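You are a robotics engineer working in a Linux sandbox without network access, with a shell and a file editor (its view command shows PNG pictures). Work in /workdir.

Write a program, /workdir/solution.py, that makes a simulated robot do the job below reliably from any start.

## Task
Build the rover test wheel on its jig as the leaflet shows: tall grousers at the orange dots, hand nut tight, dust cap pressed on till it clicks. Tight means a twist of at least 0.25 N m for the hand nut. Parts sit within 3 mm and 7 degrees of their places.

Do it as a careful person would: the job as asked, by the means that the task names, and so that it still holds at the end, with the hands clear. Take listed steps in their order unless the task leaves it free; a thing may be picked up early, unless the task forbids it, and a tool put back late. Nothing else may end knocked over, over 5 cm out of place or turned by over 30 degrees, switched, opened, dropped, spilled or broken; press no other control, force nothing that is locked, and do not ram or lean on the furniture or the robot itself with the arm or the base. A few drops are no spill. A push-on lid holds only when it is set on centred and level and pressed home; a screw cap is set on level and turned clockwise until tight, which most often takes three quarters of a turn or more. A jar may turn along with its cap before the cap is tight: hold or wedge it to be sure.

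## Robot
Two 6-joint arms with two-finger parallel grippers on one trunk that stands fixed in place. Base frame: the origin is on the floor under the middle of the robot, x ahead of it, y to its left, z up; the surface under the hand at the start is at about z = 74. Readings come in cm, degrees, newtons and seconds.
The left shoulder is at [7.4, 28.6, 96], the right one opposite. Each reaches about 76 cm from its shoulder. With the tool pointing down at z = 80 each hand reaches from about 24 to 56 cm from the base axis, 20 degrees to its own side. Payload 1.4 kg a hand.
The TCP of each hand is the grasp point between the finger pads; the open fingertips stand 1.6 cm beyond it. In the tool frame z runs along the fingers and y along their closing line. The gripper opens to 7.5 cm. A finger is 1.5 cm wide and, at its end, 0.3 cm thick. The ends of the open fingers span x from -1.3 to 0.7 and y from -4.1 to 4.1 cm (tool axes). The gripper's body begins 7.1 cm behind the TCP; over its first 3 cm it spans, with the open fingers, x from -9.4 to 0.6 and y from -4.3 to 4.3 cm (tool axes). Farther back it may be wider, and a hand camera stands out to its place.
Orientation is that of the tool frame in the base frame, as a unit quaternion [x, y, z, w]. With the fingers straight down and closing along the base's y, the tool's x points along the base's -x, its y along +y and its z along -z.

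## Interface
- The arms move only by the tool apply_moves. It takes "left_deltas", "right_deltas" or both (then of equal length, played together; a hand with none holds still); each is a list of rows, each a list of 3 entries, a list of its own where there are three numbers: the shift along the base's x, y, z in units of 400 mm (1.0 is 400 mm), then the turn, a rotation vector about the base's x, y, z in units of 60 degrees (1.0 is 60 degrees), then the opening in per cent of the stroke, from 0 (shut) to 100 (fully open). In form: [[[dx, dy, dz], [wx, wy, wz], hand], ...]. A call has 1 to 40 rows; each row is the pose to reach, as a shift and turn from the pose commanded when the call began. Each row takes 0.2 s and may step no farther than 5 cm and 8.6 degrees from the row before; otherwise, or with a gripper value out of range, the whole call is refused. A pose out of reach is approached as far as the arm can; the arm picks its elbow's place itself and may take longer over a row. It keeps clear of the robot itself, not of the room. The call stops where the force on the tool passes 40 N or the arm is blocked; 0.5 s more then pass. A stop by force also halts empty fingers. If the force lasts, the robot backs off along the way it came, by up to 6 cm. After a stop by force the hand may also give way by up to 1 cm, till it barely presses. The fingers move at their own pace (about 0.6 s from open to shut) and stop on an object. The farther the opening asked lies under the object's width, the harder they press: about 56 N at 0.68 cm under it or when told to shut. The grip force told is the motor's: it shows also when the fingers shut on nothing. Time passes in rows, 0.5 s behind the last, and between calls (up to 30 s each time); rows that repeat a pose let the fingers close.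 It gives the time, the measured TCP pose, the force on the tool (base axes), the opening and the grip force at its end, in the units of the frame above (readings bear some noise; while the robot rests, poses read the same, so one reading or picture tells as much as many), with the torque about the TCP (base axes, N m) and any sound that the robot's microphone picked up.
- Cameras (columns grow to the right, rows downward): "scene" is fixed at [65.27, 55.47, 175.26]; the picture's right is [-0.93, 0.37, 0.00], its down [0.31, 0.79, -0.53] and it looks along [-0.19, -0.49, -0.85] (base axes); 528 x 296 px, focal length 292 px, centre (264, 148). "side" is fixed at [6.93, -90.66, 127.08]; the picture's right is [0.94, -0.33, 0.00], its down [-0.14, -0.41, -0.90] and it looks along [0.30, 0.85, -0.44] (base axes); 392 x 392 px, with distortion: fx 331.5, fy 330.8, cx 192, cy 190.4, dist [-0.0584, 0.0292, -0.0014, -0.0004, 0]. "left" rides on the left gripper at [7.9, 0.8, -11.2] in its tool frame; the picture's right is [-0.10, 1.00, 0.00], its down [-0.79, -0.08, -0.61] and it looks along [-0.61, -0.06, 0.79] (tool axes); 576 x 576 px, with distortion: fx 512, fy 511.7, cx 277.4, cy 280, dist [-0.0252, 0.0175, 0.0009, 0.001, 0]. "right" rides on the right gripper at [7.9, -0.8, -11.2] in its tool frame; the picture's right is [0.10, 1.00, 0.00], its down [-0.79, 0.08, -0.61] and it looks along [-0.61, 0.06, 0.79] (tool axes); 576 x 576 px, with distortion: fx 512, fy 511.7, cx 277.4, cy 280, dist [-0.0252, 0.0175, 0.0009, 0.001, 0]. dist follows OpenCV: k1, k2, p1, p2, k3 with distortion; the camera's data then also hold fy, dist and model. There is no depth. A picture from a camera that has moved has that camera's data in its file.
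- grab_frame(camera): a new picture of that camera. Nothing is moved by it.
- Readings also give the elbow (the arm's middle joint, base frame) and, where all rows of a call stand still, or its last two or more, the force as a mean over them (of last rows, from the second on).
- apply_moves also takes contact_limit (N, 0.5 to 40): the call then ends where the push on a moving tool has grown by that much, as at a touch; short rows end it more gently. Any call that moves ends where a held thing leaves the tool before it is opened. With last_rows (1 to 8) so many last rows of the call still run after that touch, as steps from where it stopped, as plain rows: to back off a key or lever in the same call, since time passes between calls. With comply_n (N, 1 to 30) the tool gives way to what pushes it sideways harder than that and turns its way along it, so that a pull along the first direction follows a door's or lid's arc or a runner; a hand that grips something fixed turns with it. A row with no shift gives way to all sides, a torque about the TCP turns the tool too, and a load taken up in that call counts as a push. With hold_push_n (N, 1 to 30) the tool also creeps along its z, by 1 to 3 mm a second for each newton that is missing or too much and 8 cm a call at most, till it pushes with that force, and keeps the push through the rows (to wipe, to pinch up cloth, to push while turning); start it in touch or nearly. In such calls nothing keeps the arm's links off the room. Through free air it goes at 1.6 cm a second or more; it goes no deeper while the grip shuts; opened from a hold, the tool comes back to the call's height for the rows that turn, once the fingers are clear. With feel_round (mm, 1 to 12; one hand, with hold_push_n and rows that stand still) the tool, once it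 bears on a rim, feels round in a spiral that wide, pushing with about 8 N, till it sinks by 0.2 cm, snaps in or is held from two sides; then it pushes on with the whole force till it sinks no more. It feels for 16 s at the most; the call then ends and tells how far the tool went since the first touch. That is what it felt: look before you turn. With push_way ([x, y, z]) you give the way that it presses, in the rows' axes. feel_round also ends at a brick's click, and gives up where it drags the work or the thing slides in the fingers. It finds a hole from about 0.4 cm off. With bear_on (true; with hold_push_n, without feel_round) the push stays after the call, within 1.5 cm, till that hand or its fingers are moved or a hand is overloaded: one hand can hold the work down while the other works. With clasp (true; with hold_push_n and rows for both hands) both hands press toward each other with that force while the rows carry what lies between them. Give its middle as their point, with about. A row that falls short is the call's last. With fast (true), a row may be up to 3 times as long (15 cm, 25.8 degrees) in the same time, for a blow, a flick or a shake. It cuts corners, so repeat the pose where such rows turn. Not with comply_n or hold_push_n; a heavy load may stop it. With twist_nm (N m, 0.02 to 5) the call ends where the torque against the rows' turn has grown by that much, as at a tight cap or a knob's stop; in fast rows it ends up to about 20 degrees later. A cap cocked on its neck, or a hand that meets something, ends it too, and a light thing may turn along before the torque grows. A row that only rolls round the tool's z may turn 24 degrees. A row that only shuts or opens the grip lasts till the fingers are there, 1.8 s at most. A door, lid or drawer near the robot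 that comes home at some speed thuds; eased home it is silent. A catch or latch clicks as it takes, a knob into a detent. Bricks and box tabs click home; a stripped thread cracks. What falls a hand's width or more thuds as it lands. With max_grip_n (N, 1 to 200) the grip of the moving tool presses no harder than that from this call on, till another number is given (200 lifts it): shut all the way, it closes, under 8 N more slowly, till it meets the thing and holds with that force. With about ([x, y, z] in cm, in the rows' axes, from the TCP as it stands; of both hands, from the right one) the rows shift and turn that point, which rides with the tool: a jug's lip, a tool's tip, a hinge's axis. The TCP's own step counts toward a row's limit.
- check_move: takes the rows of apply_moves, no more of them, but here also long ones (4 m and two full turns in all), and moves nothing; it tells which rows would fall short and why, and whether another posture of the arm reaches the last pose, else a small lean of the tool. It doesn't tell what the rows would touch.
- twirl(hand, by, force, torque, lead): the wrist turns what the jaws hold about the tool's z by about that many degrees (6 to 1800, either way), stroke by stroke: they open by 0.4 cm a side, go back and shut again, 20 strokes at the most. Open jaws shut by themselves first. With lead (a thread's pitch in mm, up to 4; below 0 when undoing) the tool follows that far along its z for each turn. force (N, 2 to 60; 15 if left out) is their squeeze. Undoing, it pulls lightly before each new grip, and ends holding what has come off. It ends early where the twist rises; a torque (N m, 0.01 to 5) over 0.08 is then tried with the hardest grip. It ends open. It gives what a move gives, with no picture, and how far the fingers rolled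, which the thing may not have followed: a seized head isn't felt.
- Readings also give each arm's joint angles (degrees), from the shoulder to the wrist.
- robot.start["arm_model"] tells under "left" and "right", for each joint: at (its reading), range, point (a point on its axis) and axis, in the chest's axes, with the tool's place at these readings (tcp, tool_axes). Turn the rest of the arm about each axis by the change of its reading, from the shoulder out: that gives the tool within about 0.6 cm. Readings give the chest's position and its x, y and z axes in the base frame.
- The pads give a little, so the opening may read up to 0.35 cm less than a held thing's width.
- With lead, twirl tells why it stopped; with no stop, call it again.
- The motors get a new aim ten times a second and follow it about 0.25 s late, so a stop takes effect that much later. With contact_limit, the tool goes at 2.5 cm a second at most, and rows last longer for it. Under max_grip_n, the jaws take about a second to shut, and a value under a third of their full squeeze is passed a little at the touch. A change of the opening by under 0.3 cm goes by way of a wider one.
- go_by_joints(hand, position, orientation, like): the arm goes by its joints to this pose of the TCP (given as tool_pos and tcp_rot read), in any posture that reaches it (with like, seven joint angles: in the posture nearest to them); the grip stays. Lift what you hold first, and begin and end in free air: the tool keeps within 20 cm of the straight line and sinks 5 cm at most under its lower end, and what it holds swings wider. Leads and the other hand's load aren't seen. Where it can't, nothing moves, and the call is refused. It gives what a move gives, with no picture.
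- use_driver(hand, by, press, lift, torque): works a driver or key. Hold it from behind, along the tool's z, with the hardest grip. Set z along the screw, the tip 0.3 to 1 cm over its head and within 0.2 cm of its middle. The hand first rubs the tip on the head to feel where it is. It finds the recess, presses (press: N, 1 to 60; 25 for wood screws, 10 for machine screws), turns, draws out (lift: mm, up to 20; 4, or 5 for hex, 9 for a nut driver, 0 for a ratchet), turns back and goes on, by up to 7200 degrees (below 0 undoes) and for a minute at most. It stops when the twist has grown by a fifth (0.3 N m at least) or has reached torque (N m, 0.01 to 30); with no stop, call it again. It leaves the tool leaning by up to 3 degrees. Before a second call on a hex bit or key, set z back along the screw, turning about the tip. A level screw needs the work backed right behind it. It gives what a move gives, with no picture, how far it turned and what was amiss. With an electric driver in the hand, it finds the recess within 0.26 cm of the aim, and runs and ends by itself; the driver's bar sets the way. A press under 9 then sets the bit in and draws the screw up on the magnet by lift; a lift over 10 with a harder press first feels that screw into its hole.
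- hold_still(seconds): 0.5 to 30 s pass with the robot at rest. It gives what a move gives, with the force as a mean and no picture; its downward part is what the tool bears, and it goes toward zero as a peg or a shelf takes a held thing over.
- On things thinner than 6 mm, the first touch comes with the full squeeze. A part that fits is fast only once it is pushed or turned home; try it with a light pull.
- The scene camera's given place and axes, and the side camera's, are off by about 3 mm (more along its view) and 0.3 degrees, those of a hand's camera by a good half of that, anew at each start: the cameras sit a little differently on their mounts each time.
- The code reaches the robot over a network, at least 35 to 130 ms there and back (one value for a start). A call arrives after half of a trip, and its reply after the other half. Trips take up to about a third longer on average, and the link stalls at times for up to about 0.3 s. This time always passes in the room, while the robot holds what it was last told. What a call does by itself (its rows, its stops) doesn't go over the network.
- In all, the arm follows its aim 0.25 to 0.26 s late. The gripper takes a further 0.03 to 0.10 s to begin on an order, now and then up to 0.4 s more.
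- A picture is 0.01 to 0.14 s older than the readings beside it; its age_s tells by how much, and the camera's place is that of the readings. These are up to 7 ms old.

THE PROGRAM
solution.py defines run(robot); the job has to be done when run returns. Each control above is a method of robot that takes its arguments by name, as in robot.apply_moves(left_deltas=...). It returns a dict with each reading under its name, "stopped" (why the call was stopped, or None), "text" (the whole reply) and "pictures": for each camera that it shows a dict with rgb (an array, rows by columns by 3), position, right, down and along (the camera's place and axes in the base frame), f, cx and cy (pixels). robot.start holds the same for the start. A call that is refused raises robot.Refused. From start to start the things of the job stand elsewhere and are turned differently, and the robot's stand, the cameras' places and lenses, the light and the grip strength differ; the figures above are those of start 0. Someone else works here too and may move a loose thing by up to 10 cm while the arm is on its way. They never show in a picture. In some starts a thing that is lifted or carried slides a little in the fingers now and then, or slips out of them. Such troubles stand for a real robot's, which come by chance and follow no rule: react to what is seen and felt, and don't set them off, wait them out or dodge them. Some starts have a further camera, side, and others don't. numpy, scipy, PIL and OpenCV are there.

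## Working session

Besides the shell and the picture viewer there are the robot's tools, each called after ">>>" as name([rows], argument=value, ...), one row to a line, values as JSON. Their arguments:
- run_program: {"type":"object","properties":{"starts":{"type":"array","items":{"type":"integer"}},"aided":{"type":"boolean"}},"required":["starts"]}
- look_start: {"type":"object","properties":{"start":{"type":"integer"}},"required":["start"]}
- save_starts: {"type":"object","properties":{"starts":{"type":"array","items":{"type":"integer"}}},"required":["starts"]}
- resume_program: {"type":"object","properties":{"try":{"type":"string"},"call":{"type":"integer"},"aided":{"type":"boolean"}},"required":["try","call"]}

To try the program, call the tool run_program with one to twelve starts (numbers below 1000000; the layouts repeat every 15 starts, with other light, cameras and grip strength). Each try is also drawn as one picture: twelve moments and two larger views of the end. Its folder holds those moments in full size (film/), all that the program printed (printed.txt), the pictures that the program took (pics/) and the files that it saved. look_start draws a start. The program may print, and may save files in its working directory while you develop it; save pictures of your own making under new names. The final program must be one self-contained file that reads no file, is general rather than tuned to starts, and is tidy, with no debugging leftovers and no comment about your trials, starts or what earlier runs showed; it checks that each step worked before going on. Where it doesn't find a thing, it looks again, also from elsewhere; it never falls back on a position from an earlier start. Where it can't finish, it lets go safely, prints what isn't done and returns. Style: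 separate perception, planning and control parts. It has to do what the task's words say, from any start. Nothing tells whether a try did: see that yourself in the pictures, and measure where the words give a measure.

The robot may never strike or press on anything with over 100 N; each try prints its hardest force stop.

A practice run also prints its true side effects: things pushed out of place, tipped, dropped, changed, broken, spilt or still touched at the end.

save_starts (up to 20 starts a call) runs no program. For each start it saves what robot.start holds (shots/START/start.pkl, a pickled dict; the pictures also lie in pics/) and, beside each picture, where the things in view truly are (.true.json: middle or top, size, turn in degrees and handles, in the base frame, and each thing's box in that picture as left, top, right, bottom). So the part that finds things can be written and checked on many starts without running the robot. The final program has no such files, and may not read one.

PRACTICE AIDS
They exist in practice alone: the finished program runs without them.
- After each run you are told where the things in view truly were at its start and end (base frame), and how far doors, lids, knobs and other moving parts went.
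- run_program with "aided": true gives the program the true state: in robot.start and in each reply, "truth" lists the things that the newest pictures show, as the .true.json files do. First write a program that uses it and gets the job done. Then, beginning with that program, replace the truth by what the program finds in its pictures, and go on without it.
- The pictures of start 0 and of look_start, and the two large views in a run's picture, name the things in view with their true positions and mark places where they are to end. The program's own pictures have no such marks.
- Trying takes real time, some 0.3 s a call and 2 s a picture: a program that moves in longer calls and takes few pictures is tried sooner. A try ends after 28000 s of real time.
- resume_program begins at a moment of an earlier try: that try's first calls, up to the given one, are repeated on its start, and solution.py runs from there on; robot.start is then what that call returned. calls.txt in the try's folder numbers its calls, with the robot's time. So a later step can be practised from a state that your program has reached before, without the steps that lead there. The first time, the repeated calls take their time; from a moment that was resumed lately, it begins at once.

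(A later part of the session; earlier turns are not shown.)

```bash
cd /workdir && cat src/d_vision.py
```

```text
# ======================================================================================
# Perception: pictures and model fitting
# ======================================================================================

# Colour contrasts that do not change with shading, as weights of red, green and blue.
CONTRASTS = {"warm": (1, -0.5, -0.5), "orange": (1, -0.5, -0.5), "red": (1, -0.5, -0.5),
             "yellow": (0.5, 0.5, -1), "blue": (-1, 0, 1), "green": (-0.5, 1, -0.5)}
# Lowest hue, highest hue and lowest saturation of the parts' colours.
HUES = {"red": (-15, 12, 0.35), "orange": (12, 38, 0.4), "yellow": (39, 72, 0.33), "blue": (203, 240, 0.42)}


class View:
    """A picture, with the pose of its camera and the things that are known to block the sight."""

    def __init__(self, picture):
        self.image = cv2.GaussianBlur(np.asarray(picture["rgb"], np.float32), (0, 0), 0.6)
        axes = Rotation.from_matrix(np.c_[picture["right"], picture["down"], picture["along"]])
        self.pose = pose_from(axes.as_matrix(), picture["position"])
        self.focal = np.array([picture["f"], picture.get("fy", picture["f"])])
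        self.centre = np.array([picture["cx"], picture["cy"]])
        self.lens = np.array(picture.get("dist", np.zeros(5)), float)
        self.size = np.array(self.image.shape[1::-1])
        self.hand, self.last_row = [], self.size[1]
        self.features = {"any": self.image / math.sqrt(3)}

    def project(self, points):
        local = transform(inv(self.pose), points)
        x, y = np.moveaxis(np.clip(local[..., :2] / np.maximum(local[..., 2:], 0.5), -3, 3), -1, 0)
        k1, k2, p1, p2, k3 = self.lens
        r = np.minimum(x * x + y * y, 1.0)
        gain = 1 + r * (k1 + r * (k2 + r * k3))
        return np.stack([x * gain + 2 * p1 * x * y + p2 * (r + 2 * x * x),
                         y * gain + 2 * p2 * x * y + p1 * (r + 2 * y * y)], -1) * self.focal + self.centre

    def point_at(self, pixel, z):
        """Where the ray through a pixel meets the level z."""
        flat = cv2.undistortPoints(((pixel - self.centre) / self.focal).reshape(1, 1, 2), np.eye(3), self.lens)
        ray = self.pose[:3, :3] @ np.append(flat, 1)
        return self.pose[:3, 3] + ray * (z - self.pose[2, 3]) / min(ray[2], -0.01)

    def contains(self, pixels, border=0.0):
        return ((pixels >= border) & (pixels <= np.array([self.size[0], self.last_row]) - 1 - border)).all(-1)

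    def feature(self, name):
        if name not in self.features:
            if name in ("bright", "dark"):
                self.features[name] = self.image.mean(2) * (1 if name == "bright" else -1)
            else:
                self.features[name] = 300 * (self.image @ np.float32(CONTRASTS[name])) / (self.image.sum(2) + 30)
        return self.features[name]

    def coloured(self, colour, strictness=1.0):
        if "hsv" not in self.features:
            self.features["hsv"] = cv2.cvtColor(self.image, cv2.COLOR_RGB2HSV)
        hue, saturation, value = np.moveaxis(self.features["hsv"], -1, 0)
        low, high, least = HUES[colour]
        return ((hue - low) % 360 < high - low) & (saturation > least * strictness) & (value * saturation > 14 * strictness)

    def outlines(self, thing):
        return [cv2.convexHull(self.project(transform(thing.pose, solid.corners)).astype(np.float32))[:, 0]
                for solid in thing.shape.solids]

    def covered(self, things, margin=0):
        """The pixels that the things cover."""
        mask = np.zeros(self.image.shape[:2], np.uint8)
        for thing in things:
            paint(mask, self.outlines(thing))
        return cv2.dilate(mask, np.ones((2 * margin + 1,) * 2, np.uint8)) > 0

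    def blocked(self, things=()):
        mask = self.covered([*self.hand, *things], 4)
        mask[self.last_row:] = True
        return mask

    def sample(self, image, pixels):
        pixels = pixels.astype(np.float32)
        return cv2.remap(np.asarray(image, np.float32), pixels[..., 0], pixels[..., 1], cv2.INTER_LINEAR)

    def find_edges(self, feature, pixels, normals, radius):
        """How far along its normal from each pixel the likeliest edge lies; NaN if there is none."""
        steps = np.arange(-radius - 1, radius + 1.01, 0.5)
        profile = self.sample(self.feature(feature), pixels[:, None] + steps[:, None] * normals[:, None])
        slope = profile[:, :-2] - profile[:, 2:]
        slope = norm(slope, axis=2) if slope.ndim == 3 else slope
        before, here, after, steps = slope[:, :-2], slope[:, 1:-1], slope[:, 2:], steps[2:-2]
        peak = (here >= before) & (here > after) & (here > 2.5)
        score = peak * np.sqrt(np.abs(here)) * np.exp(-(steps / radius) ** 2)
        best = np.arange(len(pixels)), score.argmax(1)
        curve = np.minimum(before[best] - 2 * here[best] + after[best], -1e-6)
        return np.where(score[best] > 0, steps[best[1]] + (before[best] - after[best]) / (4 * curve), np.nan)


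def paint(mask, outlines, origin=0.0):
    for outline in outlines:
        cv2.fillConvexPoly(mask, np.round((outline - origin) * 16).astype(np.int32), 1, cv2.LINE_8, 4)
    return mask


def silhouette(view, thing, spacing=3.0):
    """Points along the outline of a thing as the view sees it, in the thing's frame."""
    pixels = [view.project(transform(thing.pose, s.corners)).astype(np.float32) for s in thing.shape.solids]
    hulls = [cv2.convexHull(p, clockwise=True, returnPoints=False)[:, 0] for p in pixels]
    points = []
    for k, (solid, hull) in enumerate(zip(thing.shape.solids, hulls)):
        ends = np.append(hull, hull[0])
        along = np.append(0, np.cumsum(norm(np.diff(pixels[k][ends], axis=0), axis=1)))
        marks = np.linspace(0, along[-1], int(np.clip(along[-1] / spacing, 12, 160)), endpoint=False) + 0.3
        side = np.minimum(np.searchsorted(along, marks), len(hull)) - 1
        share = ((marks - along[side]) / np.maximum(np.diff(along)[side], 1e-6))[:, None]
        a, b = ends[side], ends[side + 1]
        outside = np.ones(len(marks), bool)
        for other, other_hull in zip(pixels[:k] + pixels[k + 1:], hulls[:k] + hulls[k + 1:]):
            outside &= [cv2.pointPolygonTest(other[other_hull], tuple(map(float, p)), True) < -0.5
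                        for p in pixels[k][a] * (1 - share) + pixels[k][b] * share]
        start, step = solid.corners[a], solid.corners[b] - solid.corners[a]
        points.append(np.c_[start + share * step, unit(step)][outside])
    return np.vstack(points)


def in_sight(view, thing, points, blockers, margin):
    """Which of the points, given in the thing's frame, no blocker hides."""
    points, eye = transform(thing.pose, points), view.pose[:3, 3]
    free = np.ones(len(points), bool)
    for blocker in blockers:
        ways, to_middle = unit(points - eye), blocker.middle - eye
        near = norm(np.cross(ways, to_middle), axis=1) < blocker.shape.radius + margin
        if near.any():
            back = inv(blocker.pose)
            free[near] &= ~blocker.shape.hides(transform(back, points[near]), transform(back, [eye])[0], margin)
    return free


def match_edges(view, thing, blockers, radius):
    """Model points that should show, the pixels where their edges were found, and the normals."""
    edges = [(feature, edge[in_sight(view, thing, edge[:, :3], [thing], -0.03)])
             for feature, edge in thing.shape.edges]
    if thing.shape.outline:
        edges.append((thing.shape.outline, silhouette(view, thing)))
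    features = np.concatenate([np.full(len(edge), feature) for feature, edge in edges])
    edge = np.vstack([edge for _, edge in edges])
    pixels = view.project(transform(thing.pose, edge[:, :3]))
    ways = unit(view.project(transform(thing.pose, edge[:, :3] + 0.02 * edge[:, 3:])) - pixels)
    normals = np.c_[-ways[:, 1], ways[:, 0]]
    shows = view.contains(pixels, radius + 2)
    shows[shows] = in_sight(view, thing, edge[shows, :3], blockers, 0.06 + 0.02 * radius)
    steps = np.full(len(edge), np.nan)
    for feature in np.unique(features[shows]):
        some = shows & (features == feature)
        steps[some] = view.find_edges(feature, pixels[some], normals[some], radius)
    found = pixels + steps[:, None] * normals
    tinted = np.isin(features, list(CONTRASTS)) & ~np.isnan(steps)
    if radius <= 3 and tinted.any():
        # A colour's contrast puts the edge a little inside the part; the plain picture puts it right.
        found[tinted] += 0.5 * normals[tinted]
        found[tinted] += (view.find_edges("any", found[tinted], normals[tinted], 1.5) + 0.25)[:, None] * normals[tinted]
    signed = np.isin(features, ["bright", "dark"])
    return edge[shows, :3], found[shows], normals[shows], signed[shows], shows.sum() / max(len(shows), 1)


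class Fit:
    """The pose at which a shape's edges lie best on those of a picture.

    `spread` is the covariance of the first guess and `information` what the picture adds, both
    for nudges in the part's frame. `seen` is the share of its edges that should show, and
    `support` the share of those that was found.
    """

    PIXEL_NOISE, EDGE_BIAS = 0.8, 0.35

    def __init__(self, view, shape, guess, spread, others=(), radii=(8, 5, 3, 2, 2)):
        self.shape, self.pose, self.guess = shape, guess, guess
        self.support = self.seen = self.count = self.error = 0.0
        self.information, self.bias = np.zeros((6, 6)), 0.0
        self.prior = np.diag(np.full(7, self.EDGE_BIAS ** -2))
        self.prior[:6, :6] = inv(spread)
        for radius in radii:
            thing = Thing(shape, self.pose)
            points, found, normals, signed, self.seen = match_edges(view, thing, [*view.hand, *others], radius)
            good = ~np.isnan(found[:, 0])
            if good.sum() < 12:
                self.support = self.count = 0.0
                return
            for _ in range(3):
                errors = self.improve(view, points[good], found[good], normals[good], signed[good], radius)
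            self.count = float((np.abs(errors) < 1.0).sum())
            self.support, self.error = self.count / len(points), float(np.median(np.abs(errors)))

    def improve(self, view, points, found, normals, signed, radius):
        errors = ((view.project(transform(self.pose, points)) - found) * normals).sum(1) + self.bias * signed
        relative = inv(view.pose) @ self.pose
        local = transform(relative, points)
        pull = normals * view.focal / local[:, 2:]
        pull = np.c_[pull, -(pull * local[:, :2]).sum(1) / local[:, 2]] @ relative[:3, :3]
        rows = np.c_[pull, np.cross(points, pull) * RAD, signed]
        scale = max(0.5, radius / 4)
        weights = 1 / (1 + (errors / scale) ** 2) / max(self.PIXEL_NOISE, scale) ** 2
        normal = rows.T @ (rows * weights[:, None])
        away = np.append(offset(inv(self.guess) @ self.pose), self.bias)
        step = -np.linalg.solve(normal + self.prior, rows.T @ (errors * weights) + self.prior @ away)
        self.pose, self.bias = self.pose @ nudge(step[:6]), self.bias + step[6]
        self.information = normal[:6, :6] - np.outer(normal[6, :6], normal[6, :6]) / (normal + self.prior)[6, 6]
        return errors


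def spread_of(sigmas, frame=np.eye(4)):
    """The covariance of independent nudges along the axes of a frame, given in the part's frame."""
    carry = adjoint(frame)
    return carry @ np.diag(np.square(sigmas)) @ carry.T


def level_spread(shape, pose, across, up, tilt, yaw):
    """The same for nudges along the base's axes, about the middle of the part."""
    return spread_of((across, across, up, tilt, tilt, yaw), pose_from(pose[:3, :3].T, shape.middle))


# ======================================================================================
# Perception: finding parts
# ======================================================================================

class Chart:
    """A grid of points over a rectangle of the bench."""

    def __init__(self, xs, ys, step=0.25):
        self.step, self.origin = step, np.array([xs[0], ys[0]])
        self.points = np.stack(np.meshgrid(np.arange(*xs, step), np.arange(*ys, step)), -1)

    def pixels(self, view, z):
        return view.project(np.dstack([self.points, np.full(self.points.shape[:2], z)]))

    def cell(self, position):
        return tuple(np.round((np.asarray(position)[..., :2] - self.origin) / self.step).astype(int).T[::-1])


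def plan_view(shape, yaw, step):
    """A part seen from straight above, and the band around it."""
    half = int((shape.high[X] + 1.2) / step)
    outlines = [cv2.convexHull(np.float32(transform(turn(Z, yaw), solid.corners)[:, :2] / step))[:, 0]
                for solid in shape.solids]
    inside = paint(np.zeros((2 * half + 1,) * 2, np.uint8), outlines, -half)
    if shape is WASHER:
        cv2.circle(inside, (half, half), round(0.5 / step), 0, -1)
    band = cv2.dilate(inside, cv2.getStructuringElement(cv2.MORPH_ELLIPSE, (2 * round(0.9 / step) + 1,) * 2))
    return np.float32(inside), np.float32(band - inside)


def guess_flat(view, shape, chart, floor, others=(), count=3):
    """Likely poses of a part that is known by its top face, with their scores, best first."""
    feature, top = {JIG: (view.feature("blue"), DISC_TOP), DRUM: (view.feature("bright"), DRUM_HEIGHT),
                    COVER: (-view.image[..., 1], 0.4), WASHER: (view.image[..., 0], 0.6)}[shape]
    pixels = chart.pixels(view, floor + top)
    valid = np.float32(view.sample(~view.blocked(others), pixels) > 0.99)
    values = view.sample(feature, pixels) * valid

    def total(image, template):
        return cv2.filter2D(image, -1, template, borderType=cv2.BORDER_CONSTANT)

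    yaws = np.arange(0, shape.period, 6) if shape in (DRUM, COVER) else [0.0]
    scores = []
    for yaw in yaws:
        inside, band = plan_view(shape, yaw, chart.step)
        counts = [np.maximum(total(valid, template), 1) for template in (inside, band)]
        means = [total(values, template) / n for template, n in zip((inside, band), counts)]
        scatter = sum(total(values ** 2, t) / n - m ** 2 for t, n, m in zip((inside, band), counts, means))
        share = np.minimum(counts[0] / inside.sum(), counts[1] / band.sum())
        contrast = means[0] - means[1]
        scores.append(contrast / np.sqrt(np.abs(contrast ** 2 + 2 * scatter) + 100) * np.sqrt(share) * (share > 0.3))
    best, which = np.max(scores, 0), np.argmax(scores, 0)
    guesses = []
    for _ in range(count):
        cell = np.unravel_index(best.argmax(), best.shape)
        guesses.append((float(best[cell]), shift(*chart.points[cell], floor) @ turn(Z, yaws[which[cell]])))
        best[norm(chart.points - chart.points[cell], axis=2) < 2.0] = -1
    return [guess for guess in guesses if guess[0] > 0.25]


def colour_field(view, colour, hiding, others=()):
    """1 where the colour shows, -1 where it does not, and 0 where it is faint or hidden.

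    The colour counts for nothing on the `hiding` things, and its lack for nothing on the others.
    """
    lacking = ~view.coloured(colour, 0.55) & ~view.blocked(others)
    return (np.float32(view.coloured(colour)) - lacking) * ~view.blocked(hiding)


def agreement(view, field, thing):
    """The shares of a thing's outline that show its colour and that show another."""
    outlines = view.outlines(thing)
    area = cv2.contourArea(cv2.convexHull(np.vstack(outlines)))
    mask = paint(np.zeros(field.shape, np.uint8), outlines)
    whole = view.contains(np.vstack(outlines)).all()
    if thing.shape.bore is not None:
        bore = np.float32(view.project(transform(thing.pose, thing.shape.bore)))
        mask -= mask & paint(np.zeros_like(mask), [bore])
        area -= cv2.contourArea(bore)
    values = field[mask > 0]
    area = max(len(values) if whole else area, 1)
    return (values > 0).sum() / area, (values < 0).sum() / area


def guess_coloured(view, shapes, field, blob, floors, count):
    """Poses of the shapes, at rest on any of the floors, whose outlines cover a blob best."""
    rows, columns = np.nonzero(blob)
    pixel = np.array([columns.mean(), rows.mean()])
    depth = norm(view.point_at(pixel, floors[0] + 2) - view.pose[:3, 3])
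    scale, half = min(1.0, 10 * depth / view.focal[0]), 64
    warp = np.c_[np.eye(2) * scale, half - scale * pixel]
    patch = cv2.warpAffine(np.where(blob, field, np.minimum(field, 0)), warp, (2 * half,) * 2)
    guesses = []
    for shape in shapes:
        for floor, stance, yaw in itertools.product(floors, shape.stances, np.arange(0, max(shape.period, 1), 15)):
            pose = shift(z=floor) @ turn(Z, yaw) @ stance
            middle = Thing(shape, pose).middle
            thing = Thing(shape, shift(*(view.point_at(pixel, middle[Z]) - middle)) @ pose)
            outlines = [(outline - pixel) * scale + half for outline in view.outlines(thing)]
            corner = np.floor(np.vstack(outlines).min(0))
            size = np.ceil(np.vstack(outlines).max(0) - corner).astype(int) + 1
            if size.max() < 2 * half:
                template = np.float32(paint(np.zeros(size[::-1], np.uint8), outlines, corner))
                if shape is SPACER:
                    template *= 0.8
                _, score, _, place = cv2.minMaxLoc(cv2.matchTemplate(patch, template, cv2.TM_CCORR))
                moved = view.point_at(pixel + (place - corner) / scale, middle[Z])
                guesses.append((score, Thing(shape, shift(*(moved - middle)) @ pose)))
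    return [thing for _, thing in sorted(guesses, key=lambda guess: -guess[0])[:count]]
```

```bash
cd /workdir && cat src/e_bench.py
```

```text
# ======================================================================================
# Perception: where the hands truly are
# ======================================================================================

class Calibration:
    """A Kalman filter over the errors of both arms' readings and over the jig's place.

    An arm's error is made of joint offsets, the joints' sag under weight, the way the hand is
    mounted, and a drift that holds only near the posture in which it was seen.
    """

    OFFSET, SAG, MOUNT, DRIFT = (np.arange(6) + 6 * k for k in range(4))
    FIRST = {"left": 0, "right": 24}
    JIG = np.arange(48, 51)
    DRIFT_SIGMA, DRIFT_RANGE = np.array([0.16, 0.1, 0.12, 0.2, 0.2, 0.2]), 25.0

    def __init__(self, readings, jig_pose):
        self.chains = {side: Kinematics(side, readings) for side in SIDES}
        self.seen_at = {side: np.zeros(6) for side in SIDES}
        arm = np.r_[np.full(6, 1.6), 0.01, 0.1, 0.1, 0.4, 0.4, 0.4, [0.15] * 3, [0.5] * 3, self.DRIFT_SIGMA]
        self.covariance = np.diag(np.r_[arm, arm, 1.0, 1.0, 8.0] ** 2)
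        self.state = np.zeros(51)
        for first in self.FIRST.values():
            self.state[first + self.SAG] = 0, 0.05, 0.05, 0.5, 0.5, 0.5
        self.state[self.JIG] = *jig_pose[:2, 3], yaw_of(jig_pose)

    @property
    def jig_pose(self):
        x, y, yaw = self.state[self.JIG]
        return shift(x, y, MAT_Z) @ turn(Z, yaw)

    def memory(self, side, joints):
        return np.exp(-norm(joints - self.seen_at[side], axis=-1, keepdims=True) / self.DRIFT_RANGE)

    def joint_errors(self, side, joints, load):
        state = self.state[self.FIRST[side]:]
        return (state[self.OFFSET] + state[self.SAG] * self.chains[side].gravity(joints, load)
                + state[self.DRIFT] * self.memory(side, joints))

    def mount(self, side):
        return nudge(self.state[self.FIRST[side] + self.MOUNT])

    def tool(self, side, joints, load):
        """The true tool pose at these joint readings."""
        return self.chains[side].forward(joints + self.joint_errors(side, joints, load)) @ self.mount(side)

    def joints(self, side, tool, load):
        """The joint readings at which the tool is truly at this pose."""
        true = self.chains[side].inverse(tool @ inv(self.mount(side)))
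        return true - self.joint_errors(side, true - self.joint_errors(side, true, load), load)

    def move_on(self, side, joints):
        """Lets the drift fade on the way to a new posture."""
        drift, keep = self.FIRST[side] + self.DRIFT, 0.95 * self.memory(side, joints)[0]
        self.state[drift] *= keep
        self.covariance[drift] *= keep
        self.covariance[:, drift] *= keep
        self.covariance[drift, drift] += (1 - keep ** 2) * self.DRIFT_SIGMA ** 2
        self.seen_at[side] = joints

    def sensitivity(self, view, pose, on_jig):
        """How a part at this pose seems to move in the view with each entry of the state."""
        chain = self.chains[view.side]
        jacobian = chain.jacobian(view.joints)
        tool = np.hstack([jacobian, jacobian * chain.gravity(view.joints, view.load), np.eye(6), jacobian])
        rows = np.zeros((6, len(self.state)))
        rows[:, self.FIRST[view.side] + np.arange(24)] = -adjoint(inv(pose) @ view.tool) @ tool
        if on_jig:
            rows[:, self.JIG] = adjoint(inv(pose) @ shift(*self.jig_pose[:3, 3]))[:, [0, 1, 5]]
        return rows

    def spread(self, view, pose, on_jig=False):
        rows = self.sensitivity(view, pose, on_jig)
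        return rows @ self.covariance @ rows.T

    def place(self, view):
        """Gives a hand camera's view its true pose."""
        view.set_tool(self.tool(view.side, view.joints, view.load))

    def learn(self, view, fit, expected, slack, on_jig):
        """Takes in the fit of a part that lies at the expected pose, give or take the slack."""
        relative, seat = inv(view.pose) @ fit.pose, inv(self.jig_pose) @ expected
        rows = self.sensitivity(view, expected, on_jig)
        noise = inv(fit.information + np.eye(6) * 1e-4) + np.diag([0.02] * 3 + [0.04] * 3) ** 2 + slack
        gain = self.covariance @ rows.T @ inv(rows @ self.covariance @ rows.T + noise)
        before = self.state.copy()
        for _ in range(3):
            expected = self.jig_pose @ seat if on_jig else expected
            surprise = offset(inv(expected) @ view.pose @ relative) + rows @ (self.state - before)
            self.state = before + gain @ surprise
            self.place(view)
        self.covariance -= gain @ rows @ self.covariance
        fit.pose = view.pose @ relative


class HandView(View):
    """A picture from a hand's camera, with the fingers in it."""

    def __init__(self, picture, side, joints, camera, opening, load):
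        super().__init__(picture)
        self.side, self.joints, self.camera, self.opening, self.load = side, joints, camera, opening, load
        self.last_row = int(0.74 * self.size[1])
        self.set_tool(self.pose @ inv(camera))

    def set_tool(self, tool):
        self.tool, self.pose = tool, tool @ self.camera
        self.hand = [Thing(shape, tool @ shift(y=sign * self.opening / 2)) for sign, shape in FINGERS.items()]


def camera_on_hand(view):
    """The camera's true pose in the tool frame, from the open fingertips in its picture; or None."""
    view.hand = []
    fit = Fit(view, FINGERTIPS, view.tool, spread_of([0.2] * 3 + [0.1] * 3), radii=(12, 8, 5, 3, 2, 2))
    view.set_tool(view.tool)
    return inv(fit.pose) @ view.pose if fit.support > 0.65 else None


# ======================================================================================
# Perception: the bench
# ======================================================================================

def fixture(name, solid, seat=None):
    return Thing(Shape(name, [solid]), np.eye(4), seat)


class Bench:
    """All that is known to stand before the robot. The mat and its fittings go with the jig."""

    MAT_X, MAT_Y = (-21.5, 12.5), (-46.0, 46.0)

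    def __init__(self, jig_pose):
        self.jig = Thing(JIG, jig_pose, seat=np.eye(4))
        self.mounted, self.loose = [], []
        x, y = jig_pose[:2, 3]
        self.chart = Chart((x - 32, x + 17), (y - 58, y + 58))
        self.floors = [fixture("mat", box(self.MAT_X, self.MAT_Y, (-6, 0)), shift()),
                       fixture("table", box((10, 130), (-90, 90), (60, TABLE_Z)))]
        self.holders = Thing(HOLDERS, jig_pose, seat=np.eye(4))
        self.post = fixture("washer's post", prism([(1.1, 0), (1.1, WASHER_POST), (0.4, WASHER_POST + 0.7)]),
                            shift(7.5, -18.5))
        self.fittings = [self.holders, self.post]
        backdrop = Convex([(x, y, z) for x, z in ((13.2, -5), (13.2, 8), (30, 27), (70, 27), (70, -5)) for y in (-80, 80)])
        self.furniture = [fixture("leaflet and tray", backdrop, shift()),
                          fixture("robot's platform", box((-10, 16.2), (-43.3, 43.3), (79.8, 86.2))),
                          fixture("robot's mast", box((-9, -1), (-4, 4), (86, 180)))]
        self.set_jig(jig_pose)

    def set_jig(self, pose):
        for thing in self.wheel + self.floors + self.fittings + self.furniture:
            if thing.seat is not None:
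                thing.pose = pose @ thing.seat

    @property
    def wheel(self):
        return [self.jig, *self.mounted]

    @property
    def things(self):
        return self.wheel + self.loose

    def obstacles(self):
        return self.things + self.fittings + self.furniture

    def find(self, shape, among=None):
        return [thing for thing in (self.loose if among is None else among) if thing.shape is shape]

    def forget(self, thing):
        self.loose = [other for other in self.loose if other is not thing]

    def seat_pose(self, seat):
        """Where a seat is; a grouser's goes with the drum, which has some play."""
        if seat.shape not in GROUSERS:
            return self.jig.pose @ seat.pose
        drum = self.find(DRUM, self.mounted)[0]
        mouth = drum.pose @ inv(drum.seat) @ shift(z=GROUSER_HALF) @ seat.pose
        return shift(*mouth[:3, 3]) @ turn(Z, yaw_of(mouth)) @ shift(z=-GROUSER_HALF)

    def off_mat(self, points):
        """How far points lie beyond the mat's edge; below zero for those over the mat."""
        local = (np.asarray(points)[..., :2] - self.jig.pose[:2, 3]) @ self.jig.pose[:2, :2]
        low, high = np.transpose([self.MAT_X, self.MAT_Y])
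        return np.maximum(low - local, local - high).max(-1)

    def floors_near(self, point):
        beyond = self.off_mat(point)
        return [z for z, possible in ((MAT_Z, beyond < 3), (TABLE_Z, beyond > -3)) if possible]

    def can_rest(self, thing, floor):
        if floor == MAT_Z:
            return self.off_mat(thing.middle) < 0.7
        return -0.7 < self.off_mat(transform(thing.pose, thing.shape.corners)).min() < 12

    def zone(self, view):
        """The pixels in which loose parts are looked for."""
        mask = np.zeros(view.image.shape[:2], np.uint8)
        points = self.chart.points
        near = (self.off_mat(points) < 8) & (points[..., X] < self.jig.pose[X, 3] + self.MAT_X[1])
        for z in (TABLE_Z, MAT_Z + 3):
            pixels = self.chart.pixels(view, z)[near]
            mask[tuple(pixels[view.contains(pixels)].astype(int).T[::-1])] = 1
        return cv2.dilate(mask, np.ones((15, 15), np.uint8)) > 0


class Eyes:
    """Keeps the calibration and the bench up to date from pictures."""

    COLOURED = {"orange": (TALL,), "blue": (SHORT,), "yellow": (SPACER, CAP), "red": (NUT,)}
    # How far a part on the jig may lie from its seat: across, up, tilt and yaw.
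    PLAY = {JIG: (0.01, 0.01, 0.01, 0.01), DRUM: (0.05, 0.08, 0.4, 2.0), COVER: (0.05, 0.08, 0.4, 2.0)}

    def __init__(self, calibration, bench):
        self.calibration, self.bench = calibration, bench

    def reseat(self):
        self.bench.set_jig(self.calibration.jig_pose)

    def radii(self, view, shape, pose, spread):
        """Search radii, in pixels, that fall from what the spread allows to the finest."""
        sigma = math.sqrt(np.trace(spread[:3, :3]) + np.trace(spread[3:, 3:]) * (shape.radius * RAD) ** 2)
        first = np.clip(1.5 * sigma * view.focal[0] / distance(pose, view.pose), 5, 20)
        return (*np.geomspace(first, 2, 3 + int(first / 5)), 2)

    def fit(self, view, shape, guess, slack, others=(), on_jig=False):
        spread = slack + self.calibration.spread(view, guess, on_jig)
        return Fit(view, shape, guess, spread, others, self.radii(view, shape, guess, spread))

    def sight_jig(self, view):
        """Finds the bare jig, however far off the readings are, and learns from it."""
        jig, slack = self.bench.jig, spread_of([0.01] * 6)
        x, y = jig.pose[:2, 3]
        spread = self.calibration.spread(view, jig.pose, True)
        guesses = [jig.pose]
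        if np.trace(spread[:3, :3]) > 0.5 ** 2:
            places = guess_flat(view, JIG, Chart((x - 16, x + 16), (y - 16, y + 16)), MAT_Z, count=1)
            yaws = np.arange(0, 72, 12) if spread[5, 5] > 5 ** 2 else [yaw_of(jig.pose)]
            guesses += [pose @ turn(Z, wrap(yaw, 72)) for _, pose in places for yaw in yaws]
        fits = [Fit(view, JIG, guess, spread, radii=(14, 10, 7, 5, 3, 2, 2)) for guess in guesses]
        best = max(fits, key=lambda fit: fit.count)
        if best.support < 0.55 or best.seen < 0.35:
            return False
        if spread[5, 5] > 5 ** 2:
            best.pose = JIG.turned_like(best.pose, jig.pose)
            self.calibration.state[Calibration.JIG[2]] = yaw_of(best.pose)
        self.calibration.learn(view, best, self.calibration.jig_pose, slack, True)
        self.reseat()
        return True

    def sight_holders(self, view, held=()):
        """Learns from the holders, if the view shows enough of them."""
        self.reseat()
        pose, slack = self.bench.jig.pose, spread_of([0.04] * 6)
        spread = slack + self.calibration.spread(view, pose, True)
        fit = Fit(view, HOLDERS, pose, spread, self.bench.things + list(held), (16, 11, 7, 5, 3, 2, 2))
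        if fit.support > 0.7 and fit.count > 70:
            self.calibration.learn(view, fit, pose, slack, True)
            self.reseat()
        note("  holders", fit.support, fit.count, offset(inv(pose) @ fit.pose))

    def sight_wheel(self, view, held=()):
        """Fits the topmost large part on the jig and learns from it. Gives the part, or None."""
        self.reseat()
        thing = [thing for thing in self.bench.wheel if thing.shape in self.PLAY][-1]
        slack = level_spread(thing.shape, thing.pose, *self.PLAY[thing.shape])
        others = [other for other in self.bench.things if other is not thing] + list(held)
        fit = self.fit(view, thing.shape, thing.pose, slack, others, True)
        if fit.support < 0.4 or fit.count < 50:
            return None
        self.calibration.learn(view, fit, thing.pose, slack, True)
        self.reseat()
        thing.pose = fit.pose
        return thing

    def spot_flat(self, view, shape, chart=None):
        """The best fit of a loose drum, cover or washer in the view, or None."""
        others = [thing for thing in self.bench.things if thing.shape is not shape or thing.seat is not None]
        guesses = [pose for _, pose in guess_flat(view, shape, chart or self.bench.chart, MAT_Z, others)]
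        if shape is WASHER:
            post = self.bench.post.pose
            raised = [pose for _, pose in guess_flat(view, shape, chart or self.bench.chart, MAT_Z + WASHER_POST, others)]
            guesses = ([pose for pose in guesses if distance(pose, post) > 2.8]
                       + [pose for pose in raised if distance(pose, post) < 2.5])
        fits = [self.fit(view, shape, pose, level_spread(shape, pose, 0.4, 0.05, 0.1, 4.0), others)
                for pose in guesses if self.bench.off_mat(pose[:3, 3]) < 2]
        fits = [fit for fit in fits if fit.seen > 0.3 and fit.support > (0.7 if shape is WASHER else 0.45)]
        return max(fits, key=lambda fit: fit.support * math.sqrt(fit.seen), default=None)

    def learn_level(self, view, fit):
        """Learns from a large part that lies flat on the mat."""
        expected = shift(*fit.pose[:2, 3], MAT_Z) @ turn(Z, yaw_of(fit.pose))
        self.calibration.learn(view, fit, expected, level_spread(fit.shape, expected, 5, 0.03, 0.05, 20), False)

    def field(self, view, colour, held=()):
        others = [thing for thing in self.bench.loose if thing.shape.colour not in (colour, None)]
        others.append(self.bench.holders)
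        return colour_field(view, colour, self.bench.wheel + self.bench.find(DRUM) + list(held), others)

    def explain(self, view, shapes, field, blob, others):
        """The part that explains a coloured blob best, with a quality from 0 to 1; or None."""
        rows, columns = np.nonzero(blob)
        point = view.point_at(np.array([columns.mean(), rows.mean()]), MAT_Z + 1.5)
        # From close by, a part's size in the picture may tell its height better than the arm's readings do.
        close = blob.sum() > 2500
        doubt = 5 if close else 1
        sigma = math.sqrt(doubt * self.calibration.spread(view, shift(*point))[Z, Z])
        lifts = sigma * np.array([0, -1, 1, -2, 2] if close and sigma > 0.2 else [0])
        blockers = [thing for thing in self.bench.things if thing.seat is not None or thing.shape not in shapes]
        options = []
        for floor in self.bench.floors_near(point):
            for guess in guess_coloured(view, shapes, field, blob, floor + lifts, 12 if close else 5):
                slack = level_spread(guess.shape, guess.pose, 0.3, 0.05, 0.3, 10.0)
                spread = slack + doubt * self.calibration.spread(view, guess.pose)
                fit = Fit(view, guess.shape, guess.pose, spread, [*others, *blockers, self.bench.holders],
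                          (8, 6, 4, 2.5, 2) if close else (6, 4, 2.5, 2))
                thing = Thing(guess.shape, fit.pose)
                hits, misses = agreement(view, field, thing)
                if fit.support > 0.6 and hits > 0.5 and misses < 0.3 * hits and self.bench.can_rest(thing, floor):
                    options.append((fit.count * fit.support / (1 + fit.error), fit.support * fit.seen, thing))
        return max(options, key=lambda option: option[0])[1:] if options else None

    def spot_coloured(self, view, colour, field, held=()):
        """The loose parts of a colour that the view shows, each with the quality of its fit."""
        field, found = field.copy(), []
        count, labels = cv2.connectedComponents(np.uint8(field > 0))
        for label in np.unique(labels[self.bench.zone(view) & (labels > 0)]):
            blob, others = labels == label, list(held)
            while 120 < blob.sum() < 40000:
                best = self.explain(view, self.COLOURED[colour], field, blob, others)
                if best is None:
                    break
                found.append(best)
                others.append(best[1])
                covered = view.covered(others[-1:], 2)
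                field[covered] = 0
                rest = cv2.morphologyEx(np.uint8(blob & ~covered), cv2.MORPH_OPEN, np.ones((5, 5), np.uint8)) > 0
                blob = rest if rest.sum() < 0.9 * blob.sum() else rest & False
        return found

    def take_stock(self, views, wanted):
        """Finds the wanted loose parts, given as a count for each shape, in views of the whole bench."""
        bench = self.bench
        bench.loose = []
        for shape in (DRUM, COVER, WASHER):
            fits = [(self.spot_flat(view, shape), view) for view in views if wanted[shape]]
            fits = [(fit, view) for fit, view in fits if fit]
            if fits:
                fit, view = max(fits, key=lambda pair: pair[0].support * math.sqrt(pair[0].seen))
                bench.loose.append(Thing(shape, fit.pose))
        for colour, shapes in self.COLOURED.items():
            if not any(wanted[shape] for shape in shapes):
                continue
            fields = [self.field(view, colour) for view in views]
            options = []
            for view, field in zip(views, fields):
                for quality, thing in self.spot_coloured(view, colour, field):
                    votes = np.sum([agreement(v, f, thing) for v, f in zip(views, fields)], axis=0)
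                    options.append((quality + (votes[0] - 2 * votes[1]) / (votes.sum() + 0.5), thing))
            for score, thing in sorted(options, key=lambda option: -option[0]):
                alone = all(norm(thing.middle - other.middle) > 2.2 for other in bench.loose if other.shape.colour)
                if score > 0.6 and alone and len(bench.find(thing.shape)) < wanted[thing.shape]:
                    bench.loose.append(thing)

    def refresh(self, view, colour):
        """Brings the loose parts of a colour up to date with a view. Gives those that it shows."""
        bench, shown = self.bench, []
        field = self.field(view, colour)
        found = [thing for quality, thing in self.spot_coloured(view, colour, field) if quality > 0.5]
        for thing in [thing for thing in bench.loose if thing.shape.colour == colour]:
            twins = [new for new in found if new.shape is thing.shape and norm(new.middle - thing.middle) < 2]
            hits, misses = agreement(view, field, thing)
            if twins:
                thing.pose = thing.shape.turned_like(twins[0].pose, thing.pose)
                found.remove(twins[0])
                shown.append(thing)
            elif misses > 0.25 and misses > 4 * hits:
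                bench.forget(thing)
        bench.loose += found
        return shown + found

    def sight_kind(self, view, shape, near=None):
        """Brings the loose parts of a shape up to date. Gives those that the view shows."""
        if shape.colour:
            return self.refresh(view, shape.colour)
        chart = None if near is None else Chart(near[X] + np.array([-24, 24]), near[Y] + np.array([-24, 24]))
        fit = self.spot_flat(view, shape, chart)
        if fit is None:
            return []
        if shape is not WASHER:
            self.learn_level(view, fit)
        if not self.bench.find(shape):
            self.bench.loose.append(Thing(shape, fit.pose))
        thing = self.bench.find(shape)[0]
        thing.pose = shape.turned_like(fit.pose, thing.pose)
        return [thing]

    def sight_held(self, view, held):
        """Measures where a part, given in the tool frame, sits in the fingers. Tells whether it could."""
        pinch = shift(*PAD)
        slack = spread_of((0.25, 0.1, 0.25, 1.0, 3.0, 2.0), inv(held.pose) @ pinch)

        def attempt(slide):
            guess = view.tool @ pinch @ slide @ inv(pinch) @ held.pose
            return Fit(view, held.shape, guess, slack, self.bench.wheel, (12, 8, 5, 3, 2, 2))

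        best = attempt(np.eye(4))
        if best.support < 0.8:
            down = -view.tool[2, :3]
            slides = [shift(*(down * drop)) @ turn(Y, swing) for drop in (0, 0.6) for swing in (-20, -10, 0, 10, 20)]
            slid = max(map(attempt, slides), key=lambda fit: fit.count * fit.support)
            best = slid if slid.support > best.support + 0.15 else best
        note("  held", round(best.support, 2), best.count, offset(inv(view.tool @ held.pose) @ best.pose))
        if best.support < 0.45 or best.count < 20:
            return None
        held.pose = inv(view.tool) @ best.pose
        return best

    def sight_seated(self, view, thing, highest):
        """How far over its seat a part on the jig stands, up to the highest; None if it does not show."""
        shape, others = thing.shape, [other for other in self.bench.things if other is not thing]
        slack = level_spread(shape, thing.pose, 0.07, 0.3, 1.0, 2.0)
        fits = [self.fit(view, shape, shift(z=lift) @ thing.pose, slack, others, True)
                for lift in np.arange(0, highest + 0.3, 0.5)]
        fits = [fit for fit in fits if norm((fit.pose - thing.pose)[:2, 3]) < 0.4]
        best = max(fits, key=lambda fit: fit.count * fit.support ** 2, default=None)
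        note("  seated", shape.name, best and (round(best.support, 2), best.count, offset(inv(thing.pose) @ best.pose)))
        if best is None or best.support < 0.55 or best.count < 15:
            return None
        return (best.pose - thing.pose)[Z, 3]
```

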